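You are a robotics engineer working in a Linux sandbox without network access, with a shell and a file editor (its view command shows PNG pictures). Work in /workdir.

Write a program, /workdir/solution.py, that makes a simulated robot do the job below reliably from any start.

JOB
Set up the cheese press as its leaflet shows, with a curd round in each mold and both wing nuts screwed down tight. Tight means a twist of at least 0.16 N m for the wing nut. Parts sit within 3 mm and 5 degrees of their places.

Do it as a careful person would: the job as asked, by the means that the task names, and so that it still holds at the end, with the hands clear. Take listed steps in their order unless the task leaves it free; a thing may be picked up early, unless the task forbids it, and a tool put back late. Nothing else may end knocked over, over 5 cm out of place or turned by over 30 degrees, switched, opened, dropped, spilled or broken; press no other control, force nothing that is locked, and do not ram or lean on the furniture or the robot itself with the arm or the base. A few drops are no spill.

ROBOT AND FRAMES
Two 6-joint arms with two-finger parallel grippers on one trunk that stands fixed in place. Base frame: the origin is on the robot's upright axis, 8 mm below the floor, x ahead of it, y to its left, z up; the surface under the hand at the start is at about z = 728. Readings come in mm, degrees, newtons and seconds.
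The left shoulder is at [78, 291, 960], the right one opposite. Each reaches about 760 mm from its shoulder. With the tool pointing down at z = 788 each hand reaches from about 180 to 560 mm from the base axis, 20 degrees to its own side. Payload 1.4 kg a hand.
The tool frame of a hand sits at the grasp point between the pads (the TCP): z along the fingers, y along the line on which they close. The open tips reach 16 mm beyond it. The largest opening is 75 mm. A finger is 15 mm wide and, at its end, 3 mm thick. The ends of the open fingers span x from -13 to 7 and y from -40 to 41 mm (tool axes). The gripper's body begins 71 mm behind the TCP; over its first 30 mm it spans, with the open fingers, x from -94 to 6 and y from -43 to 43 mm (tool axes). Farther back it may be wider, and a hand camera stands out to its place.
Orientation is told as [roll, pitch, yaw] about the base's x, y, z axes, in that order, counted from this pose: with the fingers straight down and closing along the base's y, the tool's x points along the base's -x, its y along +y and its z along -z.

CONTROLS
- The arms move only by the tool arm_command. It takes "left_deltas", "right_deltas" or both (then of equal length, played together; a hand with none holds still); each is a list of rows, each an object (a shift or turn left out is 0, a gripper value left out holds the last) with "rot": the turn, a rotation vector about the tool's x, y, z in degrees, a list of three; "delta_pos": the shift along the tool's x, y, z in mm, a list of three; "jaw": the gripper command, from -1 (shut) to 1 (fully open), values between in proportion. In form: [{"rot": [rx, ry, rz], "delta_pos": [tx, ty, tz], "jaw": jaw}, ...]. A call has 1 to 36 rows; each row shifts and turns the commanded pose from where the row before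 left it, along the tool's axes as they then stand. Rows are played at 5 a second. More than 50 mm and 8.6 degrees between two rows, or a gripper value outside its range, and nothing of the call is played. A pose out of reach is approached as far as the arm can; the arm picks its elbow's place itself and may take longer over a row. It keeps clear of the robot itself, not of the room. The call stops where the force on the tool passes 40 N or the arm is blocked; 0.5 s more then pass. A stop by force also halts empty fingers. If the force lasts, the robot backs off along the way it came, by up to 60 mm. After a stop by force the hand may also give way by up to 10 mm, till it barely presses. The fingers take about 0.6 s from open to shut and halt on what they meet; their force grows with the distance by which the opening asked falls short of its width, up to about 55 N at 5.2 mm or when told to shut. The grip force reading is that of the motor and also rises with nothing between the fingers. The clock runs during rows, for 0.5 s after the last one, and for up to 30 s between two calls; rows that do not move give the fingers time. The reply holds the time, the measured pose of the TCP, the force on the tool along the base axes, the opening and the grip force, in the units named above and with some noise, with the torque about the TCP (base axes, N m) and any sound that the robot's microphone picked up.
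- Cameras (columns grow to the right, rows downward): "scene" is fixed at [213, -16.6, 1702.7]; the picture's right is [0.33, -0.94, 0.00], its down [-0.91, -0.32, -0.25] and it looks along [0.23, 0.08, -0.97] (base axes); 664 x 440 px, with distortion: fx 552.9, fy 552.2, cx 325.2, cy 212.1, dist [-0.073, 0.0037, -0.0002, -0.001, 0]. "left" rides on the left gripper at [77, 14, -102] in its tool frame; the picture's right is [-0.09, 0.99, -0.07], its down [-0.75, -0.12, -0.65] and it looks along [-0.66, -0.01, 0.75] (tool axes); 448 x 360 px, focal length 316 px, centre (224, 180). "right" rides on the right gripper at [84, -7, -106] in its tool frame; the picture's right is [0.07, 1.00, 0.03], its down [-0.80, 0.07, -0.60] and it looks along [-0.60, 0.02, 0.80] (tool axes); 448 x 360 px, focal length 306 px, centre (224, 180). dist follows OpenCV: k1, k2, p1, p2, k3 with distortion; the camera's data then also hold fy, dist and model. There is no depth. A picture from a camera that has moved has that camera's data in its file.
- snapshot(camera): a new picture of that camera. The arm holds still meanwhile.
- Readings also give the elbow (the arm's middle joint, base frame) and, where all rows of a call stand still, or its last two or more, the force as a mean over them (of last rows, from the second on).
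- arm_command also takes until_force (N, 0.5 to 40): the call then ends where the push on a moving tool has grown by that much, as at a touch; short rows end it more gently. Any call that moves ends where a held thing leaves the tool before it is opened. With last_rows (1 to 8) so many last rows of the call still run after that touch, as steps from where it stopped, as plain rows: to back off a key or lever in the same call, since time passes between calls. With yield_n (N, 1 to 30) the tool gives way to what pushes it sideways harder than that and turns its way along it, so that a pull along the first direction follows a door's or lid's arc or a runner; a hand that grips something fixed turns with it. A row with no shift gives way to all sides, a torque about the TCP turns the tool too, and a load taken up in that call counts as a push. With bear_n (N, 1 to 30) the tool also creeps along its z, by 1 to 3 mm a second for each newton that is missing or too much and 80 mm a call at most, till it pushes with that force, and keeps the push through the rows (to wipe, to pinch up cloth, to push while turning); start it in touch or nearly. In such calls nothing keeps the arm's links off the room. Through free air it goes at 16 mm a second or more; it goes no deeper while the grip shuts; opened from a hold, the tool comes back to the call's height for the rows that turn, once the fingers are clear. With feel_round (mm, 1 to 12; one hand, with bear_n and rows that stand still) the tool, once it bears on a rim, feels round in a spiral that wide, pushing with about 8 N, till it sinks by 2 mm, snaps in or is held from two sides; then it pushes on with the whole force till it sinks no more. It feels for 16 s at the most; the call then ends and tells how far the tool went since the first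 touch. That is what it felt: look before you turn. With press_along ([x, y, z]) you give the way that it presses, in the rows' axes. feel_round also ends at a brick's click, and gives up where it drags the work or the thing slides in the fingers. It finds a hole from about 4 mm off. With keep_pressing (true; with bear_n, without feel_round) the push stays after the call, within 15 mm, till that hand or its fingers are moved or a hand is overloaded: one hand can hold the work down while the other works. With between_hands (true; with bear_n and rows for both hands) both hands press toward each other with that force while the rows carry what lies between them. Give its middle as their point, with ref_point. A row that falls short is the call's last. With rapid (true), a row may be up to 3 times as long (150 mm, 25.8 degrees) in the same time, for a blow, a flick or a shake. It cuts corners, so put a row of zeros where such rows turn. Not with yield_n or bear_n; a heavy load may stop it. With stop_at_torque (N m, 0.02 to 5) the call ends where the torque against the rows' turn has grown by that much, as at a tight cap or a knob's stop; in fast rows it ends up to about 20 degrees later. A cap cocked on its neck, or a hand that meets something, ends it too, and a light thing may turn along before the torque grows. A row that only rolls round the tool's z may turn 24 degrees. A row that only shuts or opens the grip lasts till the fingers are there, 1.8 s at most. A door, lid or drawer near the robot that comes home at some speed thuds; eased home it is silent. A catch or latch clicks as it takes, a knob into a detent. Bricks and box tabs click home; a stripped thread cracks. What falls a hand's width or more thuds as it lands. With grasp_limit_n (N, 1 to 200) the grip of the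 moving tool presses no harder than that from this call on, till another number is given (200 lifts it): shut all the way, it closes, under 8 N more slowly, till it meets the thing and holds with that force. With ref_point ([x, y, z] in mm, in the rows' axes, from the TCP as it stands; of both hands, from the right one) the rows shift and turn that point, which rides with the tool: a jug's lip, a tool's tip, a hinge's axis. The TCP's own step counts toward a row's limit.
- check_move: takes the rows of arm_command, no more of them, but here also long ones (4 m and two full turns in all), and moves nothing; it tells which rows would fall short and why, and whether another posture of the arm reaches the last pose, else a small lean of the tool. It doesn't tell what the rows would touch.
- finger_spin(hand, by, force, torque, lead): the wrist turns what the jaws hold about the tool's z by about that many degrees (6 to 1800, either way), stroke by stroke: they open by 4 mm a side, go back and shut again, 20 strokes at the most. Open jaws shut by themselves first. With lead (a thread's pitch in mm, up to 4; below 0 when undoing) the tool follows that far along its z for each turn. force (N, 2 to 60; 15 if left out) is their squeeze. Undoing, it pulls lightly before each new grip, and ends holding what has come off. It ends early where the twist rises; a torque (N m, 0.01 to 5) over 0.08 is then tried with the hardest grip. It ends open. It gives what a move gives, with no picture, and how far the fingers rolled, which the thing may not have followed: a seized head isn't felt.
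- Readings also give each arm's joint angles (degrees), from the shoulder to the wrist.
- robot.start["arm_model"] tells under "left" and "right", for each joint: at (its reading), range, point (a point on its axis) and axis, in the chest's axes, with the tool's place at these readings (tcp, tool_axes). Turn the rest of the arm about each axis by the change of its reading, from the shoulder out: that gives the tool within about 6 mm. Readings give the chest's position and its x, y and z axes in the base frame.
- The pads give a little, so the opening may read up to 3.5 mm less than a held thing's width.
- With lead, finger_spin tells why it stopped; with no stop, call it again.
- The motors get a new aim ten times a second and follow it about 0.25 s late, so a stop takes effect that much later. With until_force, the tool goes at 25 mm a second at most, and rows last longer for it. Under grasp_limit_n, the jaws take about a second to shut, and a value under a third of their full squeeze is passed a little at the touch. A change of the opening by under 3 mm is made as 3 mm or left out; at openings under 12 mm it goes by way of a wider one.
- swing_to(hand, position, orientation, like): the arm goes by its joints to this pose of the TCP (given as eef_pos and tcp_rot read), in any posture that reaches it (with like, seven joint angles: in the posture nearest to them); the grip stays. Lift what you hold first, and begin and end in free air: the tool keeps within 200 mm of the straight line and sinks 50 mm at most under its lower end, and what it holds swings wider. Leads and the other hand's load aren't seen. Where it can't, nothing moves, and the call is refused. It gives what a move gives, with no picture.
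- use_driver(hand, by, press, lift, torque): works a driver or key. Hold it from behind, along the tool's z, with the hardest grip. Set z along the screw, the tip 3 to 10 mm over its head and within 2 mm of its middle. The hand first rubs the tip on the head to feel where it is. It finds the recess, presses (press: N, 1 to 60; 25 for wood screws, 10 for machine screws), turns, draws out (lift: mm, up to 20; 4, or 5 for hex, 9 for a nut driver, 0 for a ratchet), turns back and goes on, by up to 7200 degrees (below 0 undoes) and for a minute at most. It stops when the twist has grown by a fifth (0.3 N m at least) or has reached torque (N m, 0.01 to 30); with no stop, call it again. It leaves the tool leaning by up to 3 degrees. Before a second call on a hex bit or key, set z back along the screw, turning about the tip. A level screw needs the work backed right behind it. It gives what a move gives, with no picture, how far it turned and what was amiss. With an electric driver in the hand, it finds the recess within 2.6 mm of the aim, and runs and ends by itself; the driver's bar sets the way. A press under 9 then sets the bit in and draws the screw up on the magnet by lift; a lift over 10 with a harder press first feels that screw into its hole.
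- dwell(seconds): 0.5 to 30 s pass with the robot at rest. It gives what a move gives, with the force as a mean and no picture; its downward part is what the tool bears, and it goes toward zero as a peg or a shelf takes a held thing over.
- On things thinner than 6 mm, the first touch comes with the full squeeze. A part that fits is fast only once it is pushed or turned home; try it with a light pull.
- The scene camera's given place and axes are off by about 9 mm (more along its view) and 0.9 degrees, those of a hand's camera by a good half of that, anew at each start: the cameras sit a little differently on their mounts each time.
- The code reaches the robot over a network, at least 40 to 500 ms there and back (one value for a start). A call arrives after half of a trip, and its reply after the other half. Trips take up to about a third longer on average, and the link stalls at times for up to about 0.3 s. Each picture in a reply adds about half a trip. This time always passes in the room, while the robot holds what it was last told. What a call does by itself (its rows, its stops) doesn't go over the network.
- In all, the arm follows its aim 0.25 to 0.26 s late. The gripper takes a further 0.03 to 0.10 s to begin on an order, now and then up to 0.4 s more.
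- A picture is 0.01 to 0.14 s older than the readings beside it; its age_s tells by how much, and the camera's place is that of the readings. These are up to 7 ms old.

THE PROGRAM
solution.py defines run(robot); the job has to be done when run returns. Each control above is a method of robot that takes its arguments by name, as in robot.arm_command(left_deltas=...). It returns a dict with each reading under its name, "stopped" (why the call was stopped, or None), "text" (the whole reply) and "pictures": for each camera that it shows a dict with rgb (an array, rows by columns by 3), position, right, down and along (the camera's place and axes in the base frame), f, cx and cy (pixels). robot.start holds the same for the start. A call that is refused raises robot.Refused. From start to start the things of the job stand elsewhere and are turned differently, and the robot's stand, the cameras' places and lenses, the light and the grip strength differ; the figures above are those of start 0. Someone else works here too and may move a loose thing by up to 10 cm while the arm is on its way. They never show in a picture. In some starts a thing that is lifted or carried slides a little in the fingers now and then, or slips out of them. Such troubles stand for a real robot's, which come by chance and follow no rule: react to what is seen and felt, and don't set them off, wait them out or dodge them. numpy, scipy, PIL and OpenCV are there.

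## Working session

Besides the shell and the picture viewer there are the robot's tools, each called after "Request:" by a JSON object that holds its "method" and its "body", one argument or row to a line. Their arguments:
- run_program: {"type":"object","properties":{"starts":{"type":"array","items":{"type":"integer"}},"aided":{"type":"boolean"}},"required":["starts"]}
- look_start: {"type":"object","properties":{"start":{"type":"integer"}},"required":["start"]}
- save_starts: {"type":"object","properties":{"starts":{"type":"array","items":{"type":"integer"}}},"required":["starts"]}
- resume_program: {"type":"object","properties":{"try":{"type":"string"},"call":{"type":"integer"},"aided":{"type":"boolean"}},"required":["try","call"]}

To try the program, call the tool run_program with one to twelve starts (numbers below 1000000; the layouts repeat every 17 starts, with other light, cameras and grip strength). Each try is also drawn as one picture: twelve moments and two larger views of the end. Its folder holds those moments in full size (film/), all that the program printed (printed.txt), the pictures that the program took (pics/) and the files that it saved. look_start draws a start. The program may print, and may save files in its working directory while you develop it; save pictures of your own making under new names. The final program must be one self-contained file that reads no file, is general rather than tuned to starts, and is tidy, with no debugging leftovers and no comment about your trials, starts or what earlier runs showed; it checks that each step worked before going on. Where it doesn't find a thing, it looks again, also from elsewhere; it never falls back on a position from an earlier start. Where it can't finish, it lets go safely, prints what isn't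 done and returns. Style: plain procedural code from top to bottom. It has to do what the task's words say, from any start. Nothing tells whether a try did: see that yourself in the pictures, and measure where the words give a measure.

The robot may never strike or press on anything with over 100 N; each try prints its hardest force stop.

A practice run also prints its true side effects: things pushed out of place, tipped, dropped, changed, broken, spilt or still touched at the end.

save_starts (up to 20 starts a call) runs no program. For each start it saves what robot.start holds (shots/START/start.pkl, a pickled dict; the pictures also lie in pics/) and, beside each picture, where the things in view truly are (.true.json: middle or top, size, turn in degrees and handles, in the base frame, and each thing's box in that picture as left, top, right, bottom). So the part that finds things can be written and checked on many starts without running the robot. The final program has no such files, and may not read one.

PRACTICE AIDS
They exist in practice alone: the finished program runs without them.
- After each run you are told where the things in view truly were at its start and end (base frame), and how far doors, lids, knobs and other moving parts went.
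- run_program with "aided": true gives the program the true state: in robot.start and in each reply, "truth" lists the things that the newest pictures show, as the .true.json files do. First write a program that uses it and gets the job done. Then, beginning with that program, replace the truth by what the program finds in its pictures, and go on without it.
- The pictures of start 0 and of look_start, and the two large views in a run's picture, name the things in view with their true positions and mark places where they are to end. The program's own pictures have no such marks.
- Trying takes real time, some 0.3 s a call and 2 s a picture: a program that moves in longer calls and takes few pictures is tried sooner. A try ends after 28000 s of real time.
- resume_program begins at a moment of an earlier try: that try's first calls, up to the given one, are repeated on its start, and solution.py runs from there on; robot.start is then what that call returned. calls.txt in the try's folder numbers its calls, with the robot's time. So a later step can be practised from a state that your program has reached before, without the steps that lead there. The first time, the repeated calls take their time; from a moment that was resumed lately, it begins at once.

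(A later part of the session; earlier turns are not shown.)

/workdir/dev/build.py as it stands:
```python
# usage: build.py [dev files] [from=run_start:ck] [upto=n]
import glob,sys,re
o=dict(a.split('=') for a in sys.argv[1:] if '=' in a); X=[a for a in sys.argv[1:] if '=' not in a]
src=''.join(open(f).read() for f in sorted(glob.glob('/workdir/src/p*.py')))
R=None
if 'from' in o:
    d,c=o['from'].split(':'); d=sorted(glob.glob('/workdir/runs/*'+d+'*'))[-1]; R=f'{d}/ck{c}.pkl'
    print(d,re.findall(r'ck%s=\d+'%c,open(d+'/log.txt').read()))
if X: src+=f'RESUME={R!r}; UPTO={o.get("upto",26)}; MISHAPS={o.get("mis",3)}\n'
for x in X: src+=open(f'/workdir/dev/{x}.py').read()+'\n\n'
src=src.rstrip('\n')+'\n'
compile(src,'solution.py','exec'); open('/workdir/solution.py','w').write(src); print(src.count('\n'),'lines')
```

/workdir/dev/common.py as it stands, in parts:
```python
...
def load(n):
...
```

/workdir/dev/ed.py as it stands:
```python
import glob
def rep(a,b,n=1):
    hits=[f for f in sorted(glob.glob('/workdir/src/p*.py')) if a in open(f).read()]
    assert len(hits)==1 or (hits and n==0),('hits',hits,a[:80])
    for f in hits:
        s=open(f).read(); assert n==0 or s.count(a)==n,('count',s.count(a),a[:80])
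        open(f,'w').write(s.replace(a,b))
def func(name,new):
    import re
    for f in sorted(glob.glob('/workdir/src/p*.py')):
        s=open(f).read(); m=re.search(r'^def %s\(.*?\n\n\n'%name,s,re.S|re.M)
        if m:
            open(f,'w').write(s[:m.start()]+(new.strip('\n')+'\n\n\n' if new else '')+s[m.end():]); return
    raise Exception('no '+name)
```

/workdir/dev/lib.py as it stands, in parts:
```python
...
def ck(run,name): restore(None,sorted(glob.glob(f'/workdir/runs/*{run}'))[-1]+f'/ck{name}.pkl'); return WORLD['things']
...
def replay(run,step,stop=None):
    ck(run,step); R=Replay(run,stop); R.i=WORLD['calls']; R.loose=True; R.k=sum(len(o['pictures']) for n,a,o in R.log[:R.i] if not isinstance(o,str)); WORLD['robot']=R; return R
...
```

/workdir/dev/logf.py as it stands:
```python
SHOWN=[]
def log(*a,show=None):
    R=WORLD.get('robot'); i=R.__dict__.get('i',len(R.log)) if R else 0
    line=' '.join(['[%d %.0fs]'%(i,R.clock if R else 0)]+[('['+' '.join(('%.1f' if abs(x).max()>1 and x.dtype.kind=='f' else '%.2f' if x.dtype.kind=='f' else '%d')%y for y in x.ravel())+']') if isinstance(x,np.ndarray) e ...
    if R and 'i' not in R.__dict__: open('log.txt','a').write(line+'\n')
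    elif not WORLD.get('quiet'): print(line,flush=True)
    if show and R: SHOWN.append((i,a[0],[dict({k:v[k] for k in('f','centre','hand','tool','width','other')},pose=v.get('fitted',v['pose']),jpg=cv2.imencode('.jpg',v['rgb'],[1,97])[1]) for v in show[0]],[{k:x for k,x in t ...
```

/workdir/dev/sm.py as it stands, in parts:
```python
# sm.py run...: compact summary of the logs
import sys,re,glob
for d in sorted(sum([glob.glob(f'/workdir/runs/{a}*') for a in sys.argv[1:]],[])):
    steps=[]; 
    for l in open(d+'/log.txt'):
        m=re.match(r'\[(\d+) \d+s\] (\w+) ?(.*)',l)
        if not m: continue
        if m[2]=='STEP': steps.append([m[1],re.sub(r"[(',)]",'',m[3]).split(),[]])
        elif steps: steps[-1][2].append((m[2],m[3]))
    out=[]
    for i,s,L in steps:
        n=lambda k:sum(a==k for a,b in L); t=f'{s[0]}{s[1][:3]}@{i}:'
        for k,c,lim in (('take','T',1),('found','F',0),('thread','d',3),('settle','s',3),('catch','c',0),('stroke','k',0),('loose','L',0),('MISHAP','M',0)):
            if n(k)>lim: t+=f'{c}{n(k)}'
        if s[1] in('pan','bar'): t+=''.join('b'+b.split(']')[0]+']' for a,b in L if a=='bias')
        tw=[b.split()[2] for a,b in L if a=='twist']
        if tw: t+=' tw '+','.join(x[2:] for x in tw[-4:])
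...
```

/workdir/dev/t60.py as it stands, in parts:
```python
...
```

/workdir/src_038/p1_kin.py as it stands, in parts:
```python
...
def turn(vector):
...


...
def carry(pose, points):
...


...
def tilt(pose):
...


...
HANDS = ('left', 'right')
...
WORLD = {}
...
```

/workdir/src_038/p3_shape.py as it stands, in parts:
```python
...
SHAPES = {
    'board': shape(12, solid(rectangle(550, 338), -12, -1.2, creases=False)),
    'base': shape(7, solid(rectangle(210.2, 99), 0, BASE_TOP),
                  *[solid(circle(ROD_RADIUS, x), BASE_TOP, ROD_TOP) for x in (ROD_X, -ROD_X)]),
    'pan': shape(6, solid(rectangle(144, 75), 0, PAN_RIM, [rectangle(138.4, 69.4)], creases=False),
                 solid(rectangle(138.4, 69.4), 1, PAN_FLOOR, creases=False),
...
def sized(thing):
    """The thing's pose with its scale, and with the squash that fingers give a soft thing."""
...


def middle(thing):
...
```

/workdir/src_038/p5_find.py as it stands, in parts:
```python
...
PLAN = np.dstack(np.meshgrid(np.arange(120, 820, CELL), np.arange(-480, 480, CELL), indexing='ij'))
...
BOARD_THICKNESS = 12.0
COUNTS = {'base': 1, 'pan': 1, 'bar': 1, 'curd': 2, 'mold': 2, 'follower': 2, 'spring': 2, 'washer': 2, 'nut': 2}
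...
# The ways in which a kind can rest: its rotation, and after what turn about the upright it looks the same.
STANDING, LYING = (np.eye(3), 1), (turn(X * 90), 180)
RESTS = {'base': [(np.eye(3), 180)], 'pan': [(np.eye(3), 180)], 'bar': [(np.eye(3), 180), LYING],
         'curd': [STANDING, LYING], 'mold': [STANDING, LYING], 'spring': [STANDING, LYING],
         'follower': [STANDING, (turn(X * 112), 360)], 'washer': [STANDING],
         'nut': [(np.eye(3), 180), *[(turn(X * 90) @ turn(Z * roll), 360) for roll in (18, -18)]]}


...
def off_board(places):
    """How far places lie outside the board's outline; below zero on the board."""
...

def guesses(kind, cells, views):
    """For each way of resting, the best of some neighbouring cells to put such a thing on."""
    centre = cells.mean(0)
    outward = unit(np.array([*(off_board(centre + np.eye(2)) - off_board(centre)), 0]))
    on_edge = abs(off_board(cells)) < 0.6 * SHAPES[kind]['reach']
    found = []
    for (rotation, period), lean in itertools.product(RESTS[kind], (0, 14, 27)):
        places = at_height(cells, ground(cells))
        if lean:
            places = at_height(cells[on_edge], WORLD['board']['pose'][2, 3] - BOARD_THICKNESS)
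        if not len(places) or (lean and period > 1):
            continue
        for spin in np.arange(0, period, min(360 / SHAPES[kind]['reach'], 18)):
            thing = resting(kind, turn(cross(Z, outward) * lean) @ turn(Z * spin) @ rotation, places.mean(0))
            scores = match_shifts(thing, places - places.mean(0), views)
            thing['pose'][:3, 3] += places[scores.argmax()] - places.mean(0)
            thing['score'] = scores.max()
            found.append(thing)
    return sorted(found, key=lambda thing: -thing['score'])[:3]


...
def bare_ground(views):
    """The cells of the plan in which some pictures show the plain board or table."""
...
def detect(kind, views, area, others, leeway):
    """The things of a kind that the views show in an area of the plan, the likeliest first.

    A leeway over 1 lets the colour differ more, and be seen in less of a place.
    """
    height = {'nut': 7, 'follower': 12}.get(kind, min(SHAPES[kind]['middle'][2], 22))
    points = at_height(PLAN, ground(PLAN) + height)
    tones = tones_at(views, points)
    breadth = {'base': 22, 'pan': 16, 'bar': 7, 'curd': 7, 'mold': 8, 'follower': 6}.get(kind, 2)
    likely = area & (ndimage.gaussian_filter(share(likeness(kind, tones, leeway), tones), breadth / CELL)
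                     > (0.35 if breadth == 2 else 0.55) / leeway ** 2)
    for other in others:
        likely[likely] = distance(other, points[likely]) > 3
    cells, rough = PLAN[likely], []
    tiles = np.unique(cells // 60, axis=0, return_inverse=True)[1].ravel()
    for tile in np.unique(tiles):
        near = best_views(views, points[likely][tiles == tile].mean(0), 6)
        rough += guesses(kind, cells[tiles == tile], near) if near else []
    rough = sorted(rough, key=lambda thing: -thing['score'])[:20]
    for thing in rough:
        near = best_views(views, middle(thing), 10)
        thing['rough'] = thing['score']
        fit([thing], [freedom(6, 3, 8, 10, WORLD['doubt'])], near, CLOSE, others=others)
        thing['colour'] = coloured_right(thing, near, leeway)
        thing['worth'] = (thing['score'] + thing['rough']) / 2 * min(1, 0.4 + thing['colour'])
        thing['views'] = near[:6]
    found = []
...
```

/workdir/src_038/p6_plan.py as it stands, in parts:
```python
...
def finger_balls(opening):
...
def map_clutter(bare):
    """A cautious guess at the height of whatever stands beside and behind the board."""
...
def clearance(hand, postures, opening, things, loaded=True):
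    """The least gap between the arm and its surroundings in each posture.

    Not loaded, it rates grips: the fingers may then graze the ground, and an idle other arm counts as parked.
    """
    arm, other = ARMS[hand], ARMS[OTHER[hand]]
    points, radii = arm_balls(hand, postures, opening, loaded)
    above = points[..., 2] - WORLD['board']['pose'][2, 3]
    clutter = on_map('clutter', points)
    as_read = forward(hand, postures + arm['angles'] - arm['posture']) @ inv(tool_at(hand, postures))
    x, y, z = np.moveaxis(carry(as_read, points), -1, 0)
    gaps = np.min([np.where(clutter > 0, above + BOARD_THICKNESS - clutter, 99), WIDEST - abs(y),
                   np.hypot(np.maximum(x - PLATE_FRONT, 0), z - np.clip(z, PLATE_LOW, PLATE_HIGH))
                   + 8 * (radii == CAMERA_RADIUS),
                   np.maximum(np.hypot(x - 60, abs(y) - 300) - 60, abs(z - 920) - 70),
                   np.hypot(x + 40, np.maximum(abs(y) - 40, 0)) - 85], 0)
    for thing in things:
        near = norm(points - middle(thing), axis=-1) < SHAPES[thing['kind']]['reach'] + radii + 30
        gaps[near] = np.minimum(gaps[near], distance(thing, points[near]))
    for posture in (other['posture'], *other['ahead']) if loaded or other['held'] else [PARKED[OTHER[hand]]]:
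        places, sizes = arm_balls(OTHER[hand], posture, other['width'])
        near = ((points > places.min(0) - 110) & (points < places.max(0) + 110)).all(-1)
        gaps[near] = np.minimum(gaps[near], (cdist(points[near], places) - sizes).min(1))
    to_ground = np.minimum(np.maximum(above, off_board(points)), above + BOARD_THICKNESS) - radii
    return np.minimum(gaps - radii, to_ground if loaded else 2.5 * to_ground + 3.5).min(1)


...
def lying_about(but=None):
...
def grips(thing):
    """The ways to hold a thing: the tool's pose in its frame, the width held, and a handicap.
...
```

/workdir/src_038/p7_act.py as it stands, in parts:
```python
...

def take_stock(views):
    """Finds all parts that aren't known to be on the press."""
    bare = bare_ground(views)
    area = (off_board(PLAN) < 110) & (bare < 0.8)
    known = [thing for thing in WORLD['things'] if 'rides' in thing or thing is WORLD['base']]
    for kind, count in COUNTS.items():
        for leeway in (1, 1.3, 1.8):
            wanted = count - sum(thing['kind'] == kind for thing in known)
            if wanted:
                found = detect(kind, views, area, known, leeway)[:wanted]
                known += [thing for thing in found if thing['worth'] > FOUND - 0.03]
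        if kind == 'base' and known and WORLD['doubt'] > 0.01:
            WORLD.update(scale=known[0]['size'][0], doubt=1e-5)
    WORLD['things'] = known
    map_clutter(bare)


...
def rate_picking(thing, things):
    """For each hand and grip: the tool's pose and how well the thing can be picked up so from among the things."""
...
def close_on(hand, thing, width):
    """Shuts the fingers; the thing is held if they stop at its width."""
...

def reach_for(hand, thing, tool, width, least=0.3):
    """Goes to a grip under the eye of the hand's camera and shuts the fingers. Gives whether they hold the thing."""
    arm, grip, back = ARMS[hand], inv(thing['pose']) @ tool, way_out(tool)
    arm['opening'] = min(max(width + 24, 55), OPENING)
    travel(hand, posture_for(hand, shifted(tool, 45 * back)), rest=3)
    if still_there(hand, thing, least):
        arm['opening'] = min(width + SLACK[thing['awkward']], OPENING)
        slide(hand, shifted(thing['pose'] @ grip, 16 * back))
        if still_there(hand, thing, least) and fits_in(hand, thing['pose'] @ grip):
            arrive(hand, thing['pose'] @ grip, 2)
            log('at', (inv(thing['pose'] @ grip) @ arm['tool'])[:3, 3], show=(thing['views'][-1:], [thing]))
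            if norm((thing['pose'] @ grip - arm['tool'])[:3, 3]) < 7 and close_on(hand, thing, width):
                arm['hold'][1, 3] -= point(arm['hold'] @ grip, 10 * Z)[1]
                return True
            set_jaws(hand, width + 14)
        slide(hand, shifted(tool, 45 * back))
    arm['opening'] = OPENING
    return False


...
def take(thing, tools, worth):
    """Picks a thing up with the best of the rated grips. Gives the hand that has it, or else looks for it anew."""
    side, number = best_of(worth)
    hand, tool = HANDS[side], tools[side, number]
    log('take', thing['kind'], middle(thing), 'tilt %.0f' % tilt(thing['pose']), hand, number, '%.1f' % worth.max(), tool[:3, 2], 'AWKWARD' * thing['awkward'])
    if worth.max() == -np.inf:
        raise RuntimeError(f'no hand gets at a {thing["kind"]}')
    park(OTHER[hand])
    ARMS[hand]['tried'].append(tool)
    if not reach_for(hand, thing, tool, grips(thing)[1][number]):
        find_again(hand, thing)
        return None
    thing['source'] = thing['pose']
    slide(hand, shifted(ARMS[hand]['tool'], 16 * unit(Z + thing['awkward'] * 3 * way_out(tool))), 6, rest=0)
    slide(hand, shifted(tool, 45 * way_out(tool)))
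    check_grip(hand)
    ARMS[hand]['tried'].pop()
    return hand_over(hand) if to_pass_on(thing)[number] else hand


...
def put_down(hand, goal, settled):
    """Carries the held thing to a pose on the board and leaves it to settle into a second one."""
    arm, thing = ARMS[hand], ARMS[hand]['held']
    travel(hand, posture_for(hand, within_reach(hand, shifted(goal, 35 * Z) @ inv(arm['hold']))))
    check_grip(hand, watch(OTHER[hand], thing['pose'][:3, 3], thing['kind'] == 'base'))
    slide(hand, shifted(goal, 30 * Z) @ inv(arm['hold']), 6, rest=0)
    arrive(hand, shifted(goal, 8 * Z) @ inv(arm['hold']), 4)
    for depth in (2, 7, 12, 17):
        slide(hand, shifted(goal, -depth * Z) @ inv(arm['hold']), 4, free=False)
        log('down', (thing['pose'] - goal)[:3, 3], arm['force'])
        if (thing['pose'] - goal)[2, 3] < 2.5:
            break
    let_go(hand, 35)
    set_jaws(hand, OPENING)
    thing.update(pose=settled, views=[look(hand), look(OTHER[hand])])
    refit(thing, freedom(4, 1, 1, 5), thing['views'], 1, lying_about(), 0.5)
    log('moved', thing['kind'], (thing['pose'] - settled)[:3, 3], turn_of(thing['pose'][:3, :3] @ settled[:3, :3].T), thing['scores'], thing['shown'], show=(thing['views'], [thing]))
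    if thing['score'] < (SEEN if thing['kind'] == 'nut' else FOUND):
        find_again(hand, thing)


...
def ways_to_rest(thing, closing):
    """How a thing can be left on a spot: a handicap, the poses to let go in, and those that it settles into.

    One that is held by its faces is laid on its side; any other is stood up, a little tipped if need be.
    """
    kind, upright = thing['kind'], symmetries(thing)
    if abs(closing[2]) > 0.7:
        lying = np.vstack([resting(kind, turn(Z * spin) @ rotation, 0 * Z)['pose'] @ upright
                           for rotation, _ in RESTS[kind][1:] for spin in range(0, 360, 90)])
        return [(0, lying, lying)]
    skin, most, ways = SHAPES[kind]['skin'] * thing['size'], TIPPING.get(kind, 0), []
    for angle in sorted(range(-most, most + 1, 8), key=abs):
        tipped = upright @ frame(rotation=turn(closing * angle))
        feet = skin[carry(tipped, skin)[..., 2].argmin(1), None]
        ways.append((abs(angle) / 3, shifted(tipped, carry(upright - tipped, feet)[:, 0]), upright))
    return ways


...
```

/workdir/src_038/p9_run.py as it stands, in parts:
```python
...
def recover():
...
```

```bash
cd /workdir/dev; cat > e12.py <<'E'
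from ed import *
rep("""    to_ground = np.minimum(np.maximum(above, off_board(points)), above + BOARD_THICKNESS) - radii
    return np.minimum(gaps - radii, to_ground if loaded else 2.5 * to_ground + 3.5).min(1)
""","""    heights = np.array([above, above + BOARD_THICKNESS]) - radii
    over_board, over_table = heights if loaded else 2.5 * heights + 3.5
    return np.min([gaps - radii, np.maximum(over_board, off_board(points) - radii - 1), over_table], (0, 2))
""")
rep("""         'nut': [(np.eye(3), 180), *[(turn(X * 90) @ turn(Z * roll), 360) for roll in (18, -18)]]}
""","""         'nut': [(np.eye(3), 180), *[(turn(X * 90) @ turn(Z * roll), 360) for roll in (18, -18)],
                 (turn(X * 123), 360)]}
""")
rep("for rotation, _ in RESTS[kind][1:] for spin","for rotation, _ in RESTS[kind][1:3] for spin")
E
python e12.py; cat > t66.py <<'E'
from lib import *
import warnings; warnings.simplefilter('ignore')
T=ck('038_start186',15); t=[t for t in T if t['kind']=='nut' and 'rides' not in t][0]
print(off_board(carry(sized(t),SHAPES['nut']['skin'])).min(), WORLD['board']['size']*[550,338,1])
tools,worth=rate_picking(t,lying_about()); W=grips(t)[1]
for w in np.unique(W):
  for k in np.argsort(-np.where(W==w,worth,-999).ravel())[:4]:
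    s,n=np.unravel_index(k,worth.shape); fb=finger_balls(W[n]+9); p=carry(tools[s,n],fb[:,:3]); low=p[:,2]-fb[:,3]<WORLD['board']['pose'][2,3]
    print(HANDS[s],n,W[n].round(),worth[s,n].round(1),tools[s,n][:3,2],'lateral',(off_board(p)-fb[:,3])[low].min(initial=99).round(1))
E
python t66.py; python - <<'E'
import json,glob
for f in glob.glob('/workdir/shots/118/pics/*scene*.true.json')+glob.glob('/workdir/shots/16/pics/*scene*.true.json'):
    d=json.load(open(f)); d=d if isinstance(d,list) else d.get('things',d)
    print([x for x in d if 'board' in str(x)][:1])
E
```

```text
0.8424972330157914 [552.46 341.77   1.  ]
left 1705 12.0 -33.3 [ 0.12 -0.08 -0.99] lateral -3.8
left 1730 12.0 -33.3 [ 0.07 -0.01 -1.  ] lateral -4.1
left 1755 12.0 -33.4 [ 0.01  0.06 -1.  ] lateral -4.4
left 1780 12.0 -33.7 [-0.04  0.12 -0.99] lateral -4.8
right 355 40.0 -inf [ 0.63  0.72 -0.3 ] lateral -5.6
right 341 40.0 -inf [ 0.52  0.81 -0.26] lateral -8.2
right 342 40.0 -inf [ 0.75  0.54 -0.38] lateral -1.0
right 343 40.0 -inf [ 0.57  0.78 -0.27] lateral -6.9
right 1571 12.0 -inf [-0.26  0.45  0.85] lateral -67.2
left 2096 12.0 -inf [ 0.53 -0.75  0.4 ] lateral -2.9
left 2097 12.0 -inf [ 0.71 -0.56  0.43] lateral -1.8
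left 2098 12.0 -inf [ 0.7  -0.61  0.37] lateral -2.6
[]
```

```bash
cd /workdir/dev; cat > e13.py <<'E'
from ed import *
rep("""    heights = np.array([above, above + BOARD_THICKNESS]) - radii
    over_board, over_table = heights if loaded else 2.5 * heights + 3.5
    return np.min([gaps - radii, np.maximum(over_board, off_board(points) - radii - 1), over_table], (0, 2))
""","""    heights, beside = np.array([above, above + BOARD_THICKNESS]) - radii, off_board(points) - radii - 1
    over_board, over_table = heights if loaded else 2.5 * heights + 3.5
    return np.min([gaps - radii, np.max([over_board, beside, 0.4 * beside], 0), over_table], (0, 2))
""")
rep("""            if norm((thing['pose'] @ grip - arm['tool'])[:3, 3]) < 7 and close_on(hand, thing, width):
""","""            short = norm((thing['pose'] @ grip - arm['tool'])[:3, 3])
            if short < 7 + 2.5 * thing['awkward'] and close_on(hand, thing, width):
""")
rep('''def reach_for(hand, thing, tool, width, least=0.3):
    """Goes to a grip under the eye of the hand's camera and shuts the fingers. Gives whether they hold the thing."""''',
'''def reach_for(hand, thing, tool, width, least):
    """Goes to a grip under the eye of the hand's camera and shuts the fingers. Gives whether they hold the thing.

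    A thing that scores less than least on the way there counts as moved.
    """''')
rep("""    if not reach_for(hand, thing, tool, grips(thing)[1][number]):
""","""    if not reach_for(hand, thing, tool, grips(thing)[1][number], np.clip(0.72 * thing['score'], 0.3, 0.45)):
""")
rep("""        if (thing['pose'] - goal)[2, 3] < 2.5:
            break
""","""        if (thing['pose'] - goal)[2, 3] < 2.5:
            break
    if (thing['pose'] - goal)[2, 3] > 7.5:
        raise RuntimeError(f'the {thing["kind"]} does not come down')
""")
func('take_stock','''
def take_stock(views):
    """Finds all parts that aren't known to be on the press: the base, then those that show plainly, then the rest."""
    bare = bare_ground(views)
    area = (off_board(PLAN) < 110) & (bare < 0.8)
    known = [thing for thing in WORLD['things'] if 'rides' in thing or thing is WORLD['base']]
    rounds = itertools.product(((1, 0.42), (1, 0.31), (1.3, 0.31), (1.8, 0.31)), COUNTS)
    for (leeway, least), kind in sorted(rounds, key=lambda entry: entry[1] != 'base'):
        wanted = COUNTS[kind] - sum(thing['kind'] == kind for thing in known)
        if wanted:
            known += [thing for thing in detect(kind, views, area, known, leeway)[:wanted] if thing['worth'] > least]
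        if kind == 'base' and known and WORLD['doubt'] > 0.01:
            WORLD.update(scale=known[0]['size'][0], doubt=1e-5)
    WORLD['things'] = sorted(known, key=lambda thing: list(COUNTS).index(thing['kind']))
    map_clutter(bare)
''')
rep('''def guesses(kind, cells, views):
    """For each way of resting, the best of some neighbouring cells to put such a thing on."""
''','''def guesses(kind, rests, cells, views):
    """The best ways to rest such a thing on one of some neighbouring cells."""
''')
rep("itertools.product(RESTS[kind], (0, 14, 27))","itertools.product(rests, (0, 14, 27))")
rep("""        rough += guesses(kind, cells[tiles == tile], near) if near else []
""","""        rough += guesses(kind, RESTS[kind] + PROPPED * (leeway > 1.6), cells[tiles == tile], near) if near else []
""")
rep("""    A leeway over 1 lets the colour differ more, and be seen in less of a place.
""","""    A leeway over 1 lets the colour differ more, and be seen in less of a place; a wide one lets it lie propped up.
""")
rep("""STANDING, LYING = (np.eye(3), 1), (turn(X * 90), 180)
""","""STANDING, LYING = (np.eye(3), 1), (turn(X * 90), 180)
PROPPED = [(turn(lean), 360) for lean in (17 * X, 34 * X, 12 * Y)]
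""")
E
python e13.py; python t66.py | head -5; cat > t67.py <<'E'
from lib import *
import lib,warnings,traceback; warnings.simplefilter('ignore')
R=replay('038_start170','2',243); WORLD['quiet']=1; t=time.time()
try: recover()
except End: print('end',R.i)
print(time.time()-t,[(t['kind'],middle(t).round().tolist(),round(tilt(t['pose'])),round(float(t['worth']),2)) for t in WORLD['things'][:5]],len(WORLD['things']))
E
timeout 570 python t67.py
```

```text
0.8424972330157914 [552.46 341.77   1.  ]
left 1805 12.0 -22.8 [-0.1   0.19 -0.98] lateral -5.1
left 1780 12.0 -23.1 [-0.04  0.12 -0.99] lateral -4.8
left 1855 12.0 -23.2 [-0.2   0.32 -0.93] lateral -5.7
left 1755 12.0 -23.4 [ 0.01  0.06 -1.  ] lateral -4.4
347.9548079967499 [('base', [316.0, -3.0, 827.0], 0, 0.63), ('pan', [430.0, 245.0, 773.0], 32, 0.51), ('bar', [221.0, -5.0, 747.0], 1, 0.73), ('curd', [438.0, -214.0, 758.0], 2, 0.7), ('curd', [376.0, 212.0, 757.0], 1, 0.65)] 15
```

```bash
cd /workdir/dev; python - <<'E'
from ed import *
rep("""            short = norm((thing['pose'] @ grip - arm['tool'])[:3, 3])
            if short < 7 + 2.5 * thing['awkward'] and close_on(hand, thing, width):
""","""            if norm((thing['pose'] @ grip - arm['tool'])[:3, 3]) < 9 and close_on(hand, thing, width):
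""")
E
python final.py; (timeout 500 python dry.py 118 113 > /tmp/a.txt 2>&1 & timeout 500 python dry.py 116 108 > /tmp/b.txt 2>&1; wait); grep -h 'cpu\|AWK\|rror' /tmp/a.txt /tmp/b.txt | cut -c1-120; python build.py logf ck x6 rec; cp -r ../src ../src_039
```

```text
undefined set() long 0
2295 lines
   nut [263.06 232.07 727.63] tilt 91 left 1805 -23.6 [-0.08  0.21 -0.98] AWKWARD
   cpu 36 s, motion 1481 s, undone 0
   cpu 43 s, motion 1427 s, undone 0
   curd [ 658.44 -250.17  747.74] tilt 25 right 132 -19.2 [ 0.5  -0.24 -0.83] AWKWARD
   cpu 50 s, motion 1432 s, undone 0
   cpu 40 s, motion 1411 s, undone 0
2408 lines
```

Request:
{"method": "run_program", "body": {
  "starts": [171,172,173,175,176,177],
  "aided": true
}}

```text
start 171: the program ran to its end; ended at 2184 s after 1205 calls; force stops 0; side effects: none; picture: runs/039_start171/film.png
truly, at the start (base frame, mm): press base middle [633.0, 58.0, 814.0], turned 93.0 degrees; drip pan middle [421.0, 92.0, 737.0], turned 119.0 degrees; pressure bar middle [313.0, 103.0, 722.0], turned 82.0 degrees; curd round middle [489.0, 288.0, 745.0], turned 19.0 degrees; cheese mold middle [659.0, 312.0, 756.0], turned -86.0 degrees; wooden follower middle [443.0, 237.0, 747.0], turned 173.0 degrees; blue spring middle [540.0, 211.0, 739.0], turned -131.0 degrees; thick washer middle [355.0, 293.0, 731.0], turned -126.0 degrees; curd round middle [476.0, -37.0, 745.0], turned 34.0 degrees; cheese mold middle [700.0, -142.0, 750.0], turned 134.0 degrees; wooden follower middle [595.0, -185.0, 747.0], turned 151.0 degrees; blue spring middle [380.0, -75.0, 739.0], turned -93.0 degrees; thick washer middle [393.0, -144.0, 731.0], turned 29.0 degrees; wing nut middle [587.0, 229.0, 735.0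], turned -176.0 degrees; wing nut middle [433.0, -166.0, 737.0], turned 98.0 degrees; folded red t-shirt middle [426.0, 481.0, 745.0], turned -86.0 degrees
truly, at the end (base frame, mm): press base middle [405.0, -4.0, 814.0], turned 87.0 degrees; drip pan middle [406.0, -3.0, 765.0], turned 87.0 degrees; pressure bar middle [405.0, -4.0, 849.0], turned 87.0 degrees; cheese mold middle [407.0, 32.0, 787.0], turned -46.0 degrees; wooden follower middle [409.0, 33.0, 820.0], turned 132.0 degrees; blue spring middle [400.0, -88.0, 871.0], turned -158.0 degrees; thick washer middle [410.0, 83.0, 888.0], turned -175.0 degrees; cheese mold middle [403.0, -38.0, 787.0], turned 90.0 degrees; wooden follower middle [404.0, -37.0, 820.0], turned -152.0 degrees; blue spring middle [409.0, 83.0, 871.0], turned 111.0 degrees; thick washer middle [400.0, -89.0, 888.0], turned 33.0 degrees; wing nut middle [400.0, -90.0, 903.0], turned 153.0 degrees; wing nut middle [410.0, 83.0, 903.0], turned 79.0 degrees; pepper shaker middle [386.0, -456.0, 743.0], turned 179.0 degrees; folded red t-shirt middle [426.0, 481.0, 745.0], turned -86.0 degrees; jam pot lid middle [365.0, -526.0, 728.0], turned -136.0 degrees
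truly, parts that move: door lever turns from 0 (shut) to 40 (open) degrees: -0 at the start, -0 to -0 on the way, -0 at the end
   [325 553s] arm_command right joints allow a turn about the tool's z of: [110.0, -120.0] | stopped in row 7 (right hand): the held thing left the tool; the commanded pose is now the measured one
Mishap at step 6: the right arm was stopped: stopped in row 7 (right hand): the held thing left the tool; the commanded pose is now the measured one.
Mishap at step 6: the mold slipped out of the fingers.
Mishap at step 7: the right camera cannot look there.
The press is set up and both wing nuts are tight.
real 3731 s, robot 3292 s

start 172: the program ran to its end; ended at 2022 s after 1183 calls; force stops 0; side effects: none; picture: runs/039_start172/film.png
truly, at the start (base frame, mm): press base middle [624.0, 31.0, 818.0], turned -101.0 degrees; drip pan middle [474.0, 53.0, 743.0], turned 63.0 degrees; pressure bar middle [335.0, 87.0, 741.0], turned 90.0 degrees; curd round middle [476.0, 211.0, 751.0], turned 88.0 degrees; cheese mold middle [715.0, 268.0, 755.0], turned -83.0 degrees; wooden follower middle [562.0, 274.0, 753.0], turned 20.0 degrees; blue spring middle [649.0, 155.0, 745.0], turned 147.0 degrees; thick washer middle [464.0, 284.0, 737.0], turned 26.0 degrees; curd round middle [517.0, -168.0, 751.0], turned -72.0 degrees; cheese mold middle [640.0, -132.0, 761.0], turned -76.0 degrees; wooden follower middle [465.0, -137.0, 753.0], turned 100.0 degrees; blue spring middle [413.0, -80.0, 745.0], turned -16.0 degrees; thick washer middle [346.0, -76.0, 737.0], turned -166.0 degrees; wing nut middle [435.0, 155.0, 741.0], turned -22.0 degrees; wing nut middle [345.0, -159.0, 741.0], turned 132.0 degrees;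 pepper shaker middle [281.0, -450.0, 750.0], turned -151.0 degrees
truly, at the end (base frame, mm): press base middle [377.0, -7.0, 818.0], turned -90.0 degrees; drip pan middle [376.0, -6.0, 770.0], turned 90.0 degrees; pressure bar middle [376.0, -7.0, 851.0], turned 90.0 degrees; cheese mold middle [376.0, 27.0, 792.0], turned -52.0 degrees; wooden follower middle [376.0, 26.0, 823.0], turned 53.0 degrees; blue spring middle [377.0, -89.0, 872.0], turned 114.0 degrees; thick washer middle [376.0, 76.0, 889.0], turned -8.0 degrees; cheese mold middle [377.0, -39.0, 792.0], turned -153.0 degrees; wooden follower middle [377.0, -38.0, 823.0], turned 129.0 degrees; blue spring middle [375.0, 76.0, 872.0], turned 111.0 degrees; thick washer middle [376.0, -90.0, 889.0], turned 119.0 degrees; wing nut middle [377.0, -90.0, 903.0], turned 97.0 degrees; wing nut middle [377.0, 76.0, 903.0], turned -176.0 degrees; pepper shaker middle [281.0, -450.0, 750.0], turned -151.0 degrees; napkin middle [384.0, -328.0, 741.0], its own corners [[478.0, -253.0, 755.0], [306.0, -257.0, 726.0], [303.0, -367.0, 726.0], [467.0, -364.0, 727.0]], 25% lying open; jam pot lid middle [294.0, -513.0, 736.0], turned -138.0 degrees
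The press is set up and both wing nuts are tight.
real 3886 s, robot 3514 s

start 173: the program ran to its end; ended at 2416 s after 1276 calls; force stops 0; side effects: none; picture: runs/039_start173/film.png
truly, at the start (base frame, mm): press base middle [504.0, 45.0, 818.0], turned -68.0 degrees; drip pan middle [330.0, 30.0, 744.0], turned 92.0 degrees; pressure bar middle [256.0, 52.0, 742.0], turned 93.0 degrees; curd round middle [277.0, 253.0, 752.0], turned 2.0 degrees; cheese mold middle [554.0, 217.0, 756.0], turned -12.0 degrees; wooden follower middle [300.0, -128.0, 754.0], turned 52.0 degrees; blue spring middle [181.0, -24.0, 730.0], turned -83.0 degrees; thick washer middle [171.0, 233.0, 727.0], turned -32.0 degrees; curd round middle [399.0, 189.0, 752.0], turned 73.0 degrees; cheese mold middle [524.0, -192.0, 762.0], turned -99.0 degrees; wooden follower middle [184.0, -112.0, 747.0], turned 87.0 degrees; blue spring middle [262.0, -102.0, 746.0], turned -92.0 degrees; thick washer middle [267.0, -171.0, 738.0], turned -131.0 degrees; wing nut middle [302.0, -180.0, 742.0], turned 94.0 degrees; blue work board middle [367.0, 48.0, 728.0], turned -88.0 degrees; napkin middle [294.0, -336.0, 743.0], its own corners [[360.0, -265.0, 727.0], [203.0, -277.0, 738.0], [253.0, -408.0, 727.0], [383.0, -416.0, 730.0]], 26% lying open
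truly, at the end (base frame, mm): press base middle [348.0, 14.0, 818.0], turned -91.0 degrees; drip pan middle [349.0, 13.0, 771.0], turned 89.0 degrees; pressure bar middle [349.0, 14.0, 852.0], turned 88.0 degrees; cheese mold middle [349.0, 47.0, 792.0], turned 48.0 degrees; wooden follower middle [349.0, 46.0, 823.0], turned 154.0 degrees; blue spring middle [347.0, -69.0, 873.0], turned 16.0 degrees; thick washer middle [350.0, 96.0, 889.0], turned -142.0 degrees; cheese mold middle [348.0, -20.0, 792.0], turned -126.0 degrees; wooden follower middle [348.0, -21.0, 823.0], turned -109.0 degrees; blue spring middle [351.0, 96.0, 873.0], turned -77.0 degrees; thick washer middle [347.0, -70.0, 889.0], turned 159.0 degrees; wing nut middle [347.0, -69.0, 903.0], turned -123.0 degrees; wing nut middle [350.0, 97.0, 903.0], turned 21.0 degrees; folded red t-shirt middle [283.0, 447.0, 753.0], turned -86.0 degrees; napkin middle [294.0, -336.0, 743.0], its own corners [[360.0, -265.0, 727.0], [203.0, -277.0, 738.0], [253.0, -408.0, 727.0], [383.0, -416.0, 730.0]], 26% lying open; pepper shaker middle [218.0, -494.0, 752.0], turned 179.0 degrees
Mishap at step 5: a mold is not where it was.
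   [577 1030s] arm_command right hand out of reach, approached as far as the arm can: row 1 (row 1: the arm would meet the robot's body; short by 9.0 mm and 1.0 degrees) | right joints allow a turn about the tool's z of: [30.0, 0.0]
   [589 1060s] arm_command right hand out of reach, approached as far as the arm can: row 27 (row 27: the arm would meet the robot's body; short by 8.0 mm and 4.0 degrees) | right joints allow a turn about the tool's z of: [0.0, -30.0]
Mishap at step 13: the right arm was stopped: out of reach.
   [657 1209s] arm_command right hand out of reach, approached as far as the arm can: row 25 (row 25: the arm would meet the robot's body; short by 34.0 mm and 3.0 degrees) | right joints allow a turn about the tool's z of: [10.0, -20.0]
   [660 1211s] arm_command right hand out of reach, approached as far as the arm can: row 1 (row 1: the arm would meet the robot's body; short by 7.0 mm and 1.0 degrees) | right joints allow a turn about the tool's z of: [20.0, -30.0]
   [677 1246s] arm_command right hand out of reach, approached as far as the arm can: row 28 (row 28: the arm would meet the robot's body; short by 16.0 mm and 7.0 degrees) | right joints allow a turn about the tool's z of: [0.0, -20.0]
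Mishap at step 14: the right arm was stopped: out of reach.
The press is set up and both wing nuts are tight.
real 3911 s, robot 3452 s

start 175: the program ran to its end; ended at 1816 s after 1071 calls; force stops 0; side effects: none; picture: runs/039_start175/film.png
truly, at the start (base frame, mm): press base middle [629.0, 26.0, 824.0], turned -171.0 degrees; drip pan middle [435.0, -60.0, 751.0], turned -92.0 degrees; pressure bar middle [383.0, -29.0, 749.0], turned 88.0 degrees; curd round middle [497.0, 137.0, 758.0], turned -93.0 degrees; cheese mold middle [613.0, -85.0, 769.0], turned -87.0 degrees; wooden follower middle [484.0, 220.0, 760.0], turned -36.0 degrees; blue spring middle [354.0, 210.0, 753.0], turned -28.0 degrees; thick washer middle [420.0, 165.0, 745.0], turned -162.0 degrees; curd round middle [561.0, -248.0, 758.0], turned 158.0 degrees; cheese mold middle [640.0, -241.0, 769.0], turned -2.0 degrees; wooden follower middle [536.0, -121.0, 760.0], turned -75.0 degrees; blue spring middle [379.0, -152.0, 753.0], turned 149.0 degrees; thick washer middle [394.0, -204.0, 745.0], turned -40.0 degrees; wing nut middle [301.0, 183.0, 736.0], turned -26.0 degrees; wing nut middle [423.0, -240.0, 750.0], turned 118.0 degrees; pepper shaker middle [342.0, -559.0, 757.0], turned -131.0 degrees
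truly, at the end (base frame, mm): press base middle [387.0, 18.0, 825.0], turned -101.0 degrees; drip pan middle [386.0, 18.0, 777.0], turned -101.0 degrees; pressure bar middle [387.0, 19.0, 859.0], turned 79.0 degrees; cheese mold middle [392.0, 52.0, 799.0], turned -61.0 degrees; wooden follower middle [393.0, 52.0, 830.0], turned -61.0 degrees; blue spring middle [404.0, 101.0, 880.0], turned 66.0 degrees; thick washer middle [403.0, 100.0, 896.0], turned 35.0 degrees; cheese mold middle [380.0, -15.0, 799.0], turned -64.0 degrees; wooden follower middle [379.0, -16.0, 830.0], turned 1.0 degrees; blue spring middle [371.0, -63.0, 880.0], turned 61.0 degrees; thick washer middle [371.0, -64.0, 896.0], turned 116.0 degrees; wing nut middle [370.0, -64.0, 911.0], turned 49.0 degrees; wing nut middle [403.0, 100.0, 911.0], turned 154.0 degrees; folded red t-shirt middle [414.0, 380.0, 759.0], turned -87.0 degrees; napkin middle [414.0, -404.0, 748.0], its own corners [[488.0, -343.0, 734.0], [335.0, -331.0, 733.0], [370.0, -476.0, 733.0], [498.0, -484.0, 745.0]], 25% lying open; folded yellow t-shirt middle [412.0, 383.0, 738.0], turned -90.0 degrees
truly, parts that move: door lever turns from 0 (shut) to 40 (open) degrees: -0 at the start, -0 to -0 on the way, -0 at the end
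Mishap at step 8: the follower slid in the fingers.
The press is set up and both wing nuts are tight.
real 3205 s, robot 2818 s

start 176: the program ran to its end; ended at 2034 s after 1159 calls; force stops 0; side effects: none; picture: runs/039_start176/film.png
truly, at the start (base frame, mm): press base middle [570.0, -97.0, 819.0], turned -176.0 degrees; drip pan middle [364.0, -27.0, 744.0], turned 79.0 degrees; pressure bar middle [242.0, -35.0, 742.0], turned -85.0 degrees; curd round middle [620.0, 33.0, 743.0], turned -90.0 degrees; cheese mold middle [511.0, 101.0, 762.0], turned 1.0 degrees; wooden follower middle [221.0, 142.0, 747.0], turned -85.0 degrees; blue spring middle [410.0, 87.0, 746.0], turned 112.0 degrees; thick washer middle [368.0, 191.0, 737.0], turned -75.0 degrees; curd round middle [211.0, -182.0, 745.0], turned 84.0 degrees; cheese mold middle [515.0, -237.0, 762.0], turned 138.0 degrees; wooden follower middle [378.0, -229.0, 754.0], turned 109.0 degrees; blue spring middle [307.0, -166.0, 746.0], turned 0.0 degrees; thick washer middle [316.0, -231.0, 737.0], turned 56.0 degrees; wing nut middle [445.0, 20.0, 741.0], turned -94.0 degrees; wing nut middle [305.0, -284.0, 743.0], turned -107.0 degrees; folded red t-shirt middle [356.0, 367.0, 751.0], turned -91.0 degrees
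truly, at the end (base frame, mm): press base middle [340.0, -18.0, 821.0], turned -83.0 degrees; drip pan middle [340.0, -18.0, 771.0], turned 97.0 degrees; pressure bar middle [340.0, -19.0, 856.0], turned -83.0 degrees; cheese mold middle [335.0, 16.0, 794.0], turned -114.0 degrees; wooden follower middle [335.0, 17.0, 826.0], turned 137.0 degrees; blue spring middle [330.0, 68.0, 878.0], turned 25.0 degrees; thick washer middle [330.0, 68.0, 895.0], turned -83.0 degrees; cheese mold middle [343.0, -53.0, 794.0], turned 145.0 degrees; wooden follower middle [343.0, -54.0, 826.0], turned 126.0 degrees; blue spring middle [349.0, -103.0, 878.0], turned 7.0 degrees; thick washer middle [349.0, -104.0, 895.0], turned 13.0 degrees; wing nut middle [330.0, 68.0, 910.0], turned -14.0 degrees; wing nut middle [350.0, -104.0, 910.0], turned 85.0 degrees; napkin middle [294.0, -416.0, 739.0], its own corners [[391.0, -343.0, 746.0], [214.0, -350.0, 725.0], [240.0, -466.0, 725.0], [382.0, -461.0, 740.0]], 26% lying open; folded red t-shirt middle [356.0, 367.0, 751.0], turned -91.0 degrees; bread basket middle [297.0, -416.0, 737.0], turned -93.0 degrees
Mishap at step 1: the base slid in the fingers.
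Mishap at step 4: the curd does not come down.
Mishap at step 4: the curd slipped out of the fingers.
The press is set up and both wing nuts are tight.
real 3898 s, robot 3431 s

start 177: the program ran to its end; ended at 1980 s after 1159 calls; force stops 0; side effects: none; picture: runs/039_start177/film.png
truly, at the start (base frame, mm): press base middle [603.0, -11.0, 829.0], turned -80.0 degrees; drip pan middle [438.0, 14.0, 752.0], turned -87.0 degrees; pressure bar middle [363.0, -8.0, 750.0], turned 92.0 degrees; curd round middle [722.0, 63.0, 752.0], turned -82.0 degrees; cheese mold middle [523.0, 133.0, 770.0], turned 24.0 degrees; wooden follower middle [533.0, 246.0, 762.0], turned -1.0 degrees; blue spring middle [449.0, 129.0, 754.0], turned -60.0 degrees; thick washer middle [467.0, 238.0, 745.0], turned -139.0 degrees; curd round middle [556.0, -232.0, 760.0], turned -165.0 degrees; cheese mold middle [659.0, -230.0, 770.0], turned -165.0 degrees; wooden follower middle [417.0, -187.0, 762.0], turned -54.0 degrees; blue spring middle [368.0, -178.0, 754.0], turned -41.0 degrees; thick washer middle [374.0, -222.0, 745.0], turned 87.0 degrees; wing nut middle [375.0, 211.0, 749.0], turned 124.0 degrees; wing nut middle [396.0, -274.0, 751.0], turned 137.0 degrees; pepper shaker middle [334.0, -530.0, 756.0], turned 135.0 degrees
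truly, at the end (base frame, mm): press base middle [376.0, -2.0, 829.0], turned -96.0 degrees; drip pan middle [377.0, -3.0, 779.0], turned -96.0 degrees; pressure bar middle [377.0, -3.0, 864.0], turned 84.0 degrees; cheese mold middle [380.0, 32.0, 802.0], turned 93.0 degrees; wooden follower middle [382.0, 32.0, 834.0], turned 9.0 degrees; blue spring middle [385.0, 82.0, 885.0], turned -74.0 degrees; thick washer middle [385.0, 84.0, 903.0], turned -178.0 degrees; cheese mold middle [372.0, -37.0, 802.0], turned 127.0 degrees; wooden follower middle [373.0, -36.0, 834.0], turned -30.0 degrees; blue spring middle [367.0, -88.0, 885.0], turned -94.0 degrees; thick washer middle [367.0, -89.0, 903.0], turned 82.0 degrees; wing nut middle [367.0, -88.0, 918.0], turned 110.0 degrees; wing nut middle [386.0, 84.0, 918.0], turned 48.0 degrees; door lever middle [-42.0, 577.0, 1029.0], turned to -0.0 degrees (shut 0.0, open 40.0); pepper shaker middle [334.0, -530.0, 756.0], turned 135.0 degrees; folded red t-shirt middle [416.0, 396.0, 760.0], turned -87.0 degrees
truly, parts that move: door lever turns from 0 (shut) to 40 (open) degrees: -0 at the start, -0 to -0 on the way, -0 at the end
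The press is set up and both wing nuts are tight.
real 4024 s, robot 3648 s
```

```bash
cd /workdir/dev; python final.py; wc -l /workdir/solution.py; python sm.py 039 | head -80; python t60.py '039*' | head -60
```

```text
undefined set() long 0
2295 lines
2295 /workdir/solution.py
039_start171 1bas@54:T5F1 | 2pan@157:d6b[0.01 -0.02 -0.16] | 4cur@246:s4 | 6mol@314:L1M2 | 7mol@391:L1M1 | 8mol@462:T2 | 9fol@518:s4 | 11bar@590:d5b[0.04 0.05 0.05] | 12spr@638:d4 | 14was@719:d4 | 16nut@787:T2c1 | 17nut@843:k11 tw 22,27,33,36 | 18nut@1002:T2c1 | 19nut@1071:k11 tw 14,31,31,46
039_start172 1bas@54:T5 | 2pan@170:d6b[-0.45 -0.50 -0.84] | 3cur@225:s4 | 8fol@396:d4s5 | 9bar@452:d5b[0.09 -0.17 -0.02] | 10spr@500:s6 | 11spr@555:s5 | 13was@633:d5 | 14nut@678:T3F1c1 | 15nut@755:k13 tw 24,27,33,33 | 16nut@916:T2c2 | 17nut@1001:k13 tw 07,29,31,35
039_start173 1bas@54:T3 | 2pan@120:d6b[-0.17 -0.57 0.34] | 5mol@231:F1L1M1 | 7mol@344:T2F1 | 9fol@422:s4 | 10bar@465:d4b[0.11 0.07 -0.08] | 13was@569:T2F1L1M1 | 14was@656:T2F1L1M1 | 17nut@804:T2s4c1 | 18nut@882:k10 tw 10,12,30,36 | 19nut@1032:T3F1s5c3 | 20nut@1141:k11 tw 13,29,34,37
039_start175 1bas@54:T3 | 2pan@124:d6b[0.01 0.66 0.75] | 8fol@326:T2F1L1M1 | 10bar@497:b[-0.35 0.02 -0.25] | 15nut@667:T2c1 | 16nut@726:k10 tw 09,24,29,38 | 17nut@863:T2c1 | 18nut@937:k10 tw 22,28,30,36
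039_start176 1bas@54:T2M1 | 3pan@194:d8b[0.02 -0.99 0.08] | 4cur@262:L1M2 | 5cur@346:s6 | 7mol@412:T2F1 | 10fol@528:s4 | 11bar@577:b[0.06 0.04 -0.00] | 16nut@743:T2c1 | 17nut@810:k11 tw 22,25,34,37 | 18nut@951:T2c1 | 19nut@1002:k12 tw 21,28,35,36
039_start177 1bas@54:T3 | 2pan@130:d4b[0.7 -1.9 -0.8] | 3cur@177:T2 | 7fol@324:s4 | 8fol@367:s4 | 9bar@410:d4b[0.02 -0.11 0.36] | 13was@556:d4 | 14nut@596:T2c1 | 15nut@652:k15 tw 23,29,37,34 | 16nut@851:T2c1 | 17nut@918:k15 tw 22,26,30,36
039:171 L early  0.0,-0.6  0.2,-0.6  0.3,-0.9 | late  0.0, 0.3 -0.1, 0.3  0.2,-0.5 | turn   0.8 dz -1.2
039:171 R early  0.2,-0.1  0.2,-0.0  0.1,-0.4 | late  0.1,-0.7  0.2,-0.6  0.1,-1.3 | turn  -4.0 dz  1.2
039:172 L early -0.0,-0.8 -0.1,-0.7 -0.2,-1.0 | late -0.1, 0.2 -0.5,-0.1 -0.7,-0.8 | turn   0.4 dz  0.5
039:172 R early  0.8, 0.7  0.4, 1.3  0.2, 0.7 | late -0.1, 0.0 -0.1, 0.2  0.1, 0.2 | turn  -0.1 dz  0.8
039:173 L early -0.1, 1.0 -0.2, 0.8 -0.1, 0.2 | late  0.3, 0.1  0.4, 0.3  0.7, 0.5 | turn  -0.7 dz  0.2
039:173 R early -0.6,-0.4 -0.3,-0.6 -0.3,-0.7 | late -0.2,-0.3 -0.4,-0.5 -0.3,-0.6 | turn  -0.1 dz  0.6
039:175 L early  0.1,-0.9  0.7,-1.0  0.6,-0.9 | late  0.2,-0.1 -0.3,-0.3 -0.1,-0.1 | turn  -0.5 dz  1.0
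039:175 R early -0.2,-0.5  0.0,-0.3  0.1,-0.7 | late  0.3,-0.1  0.3,-0.0  0.2,-0.4 | turn  -0.5 dz -1.3
039:176 L early  0.2,-0.2  0.2,-0.1  0.4,-0.1 | late  0.1, 0.1  0.1, 0.4  0.5, 0.3 | turn  -0.6 dz  0.8
039:176 R early  0.1,-0.2 -0.0,-0.4  0.2,-0.2 | late -0.1,-0.1 -0.3,-0.4 -0.0,-0.8 | turn  -4.2 dz  0.3
039:177 L early -0.7,-1.2 -1.0,-1.4 -1.7,-2.7 | late -0.3, 0.4 -0.8, 0.1 -1.2,-1.1 | turn  -5.6 dz -1.2
039:177 R early  0.8,-0.2  0.6, 0.0  0.7,-0.0 | late  0.2,-0.0  0.3, 0.2  0.8,-0.2 | turn  -0.5 dz  0.0
```

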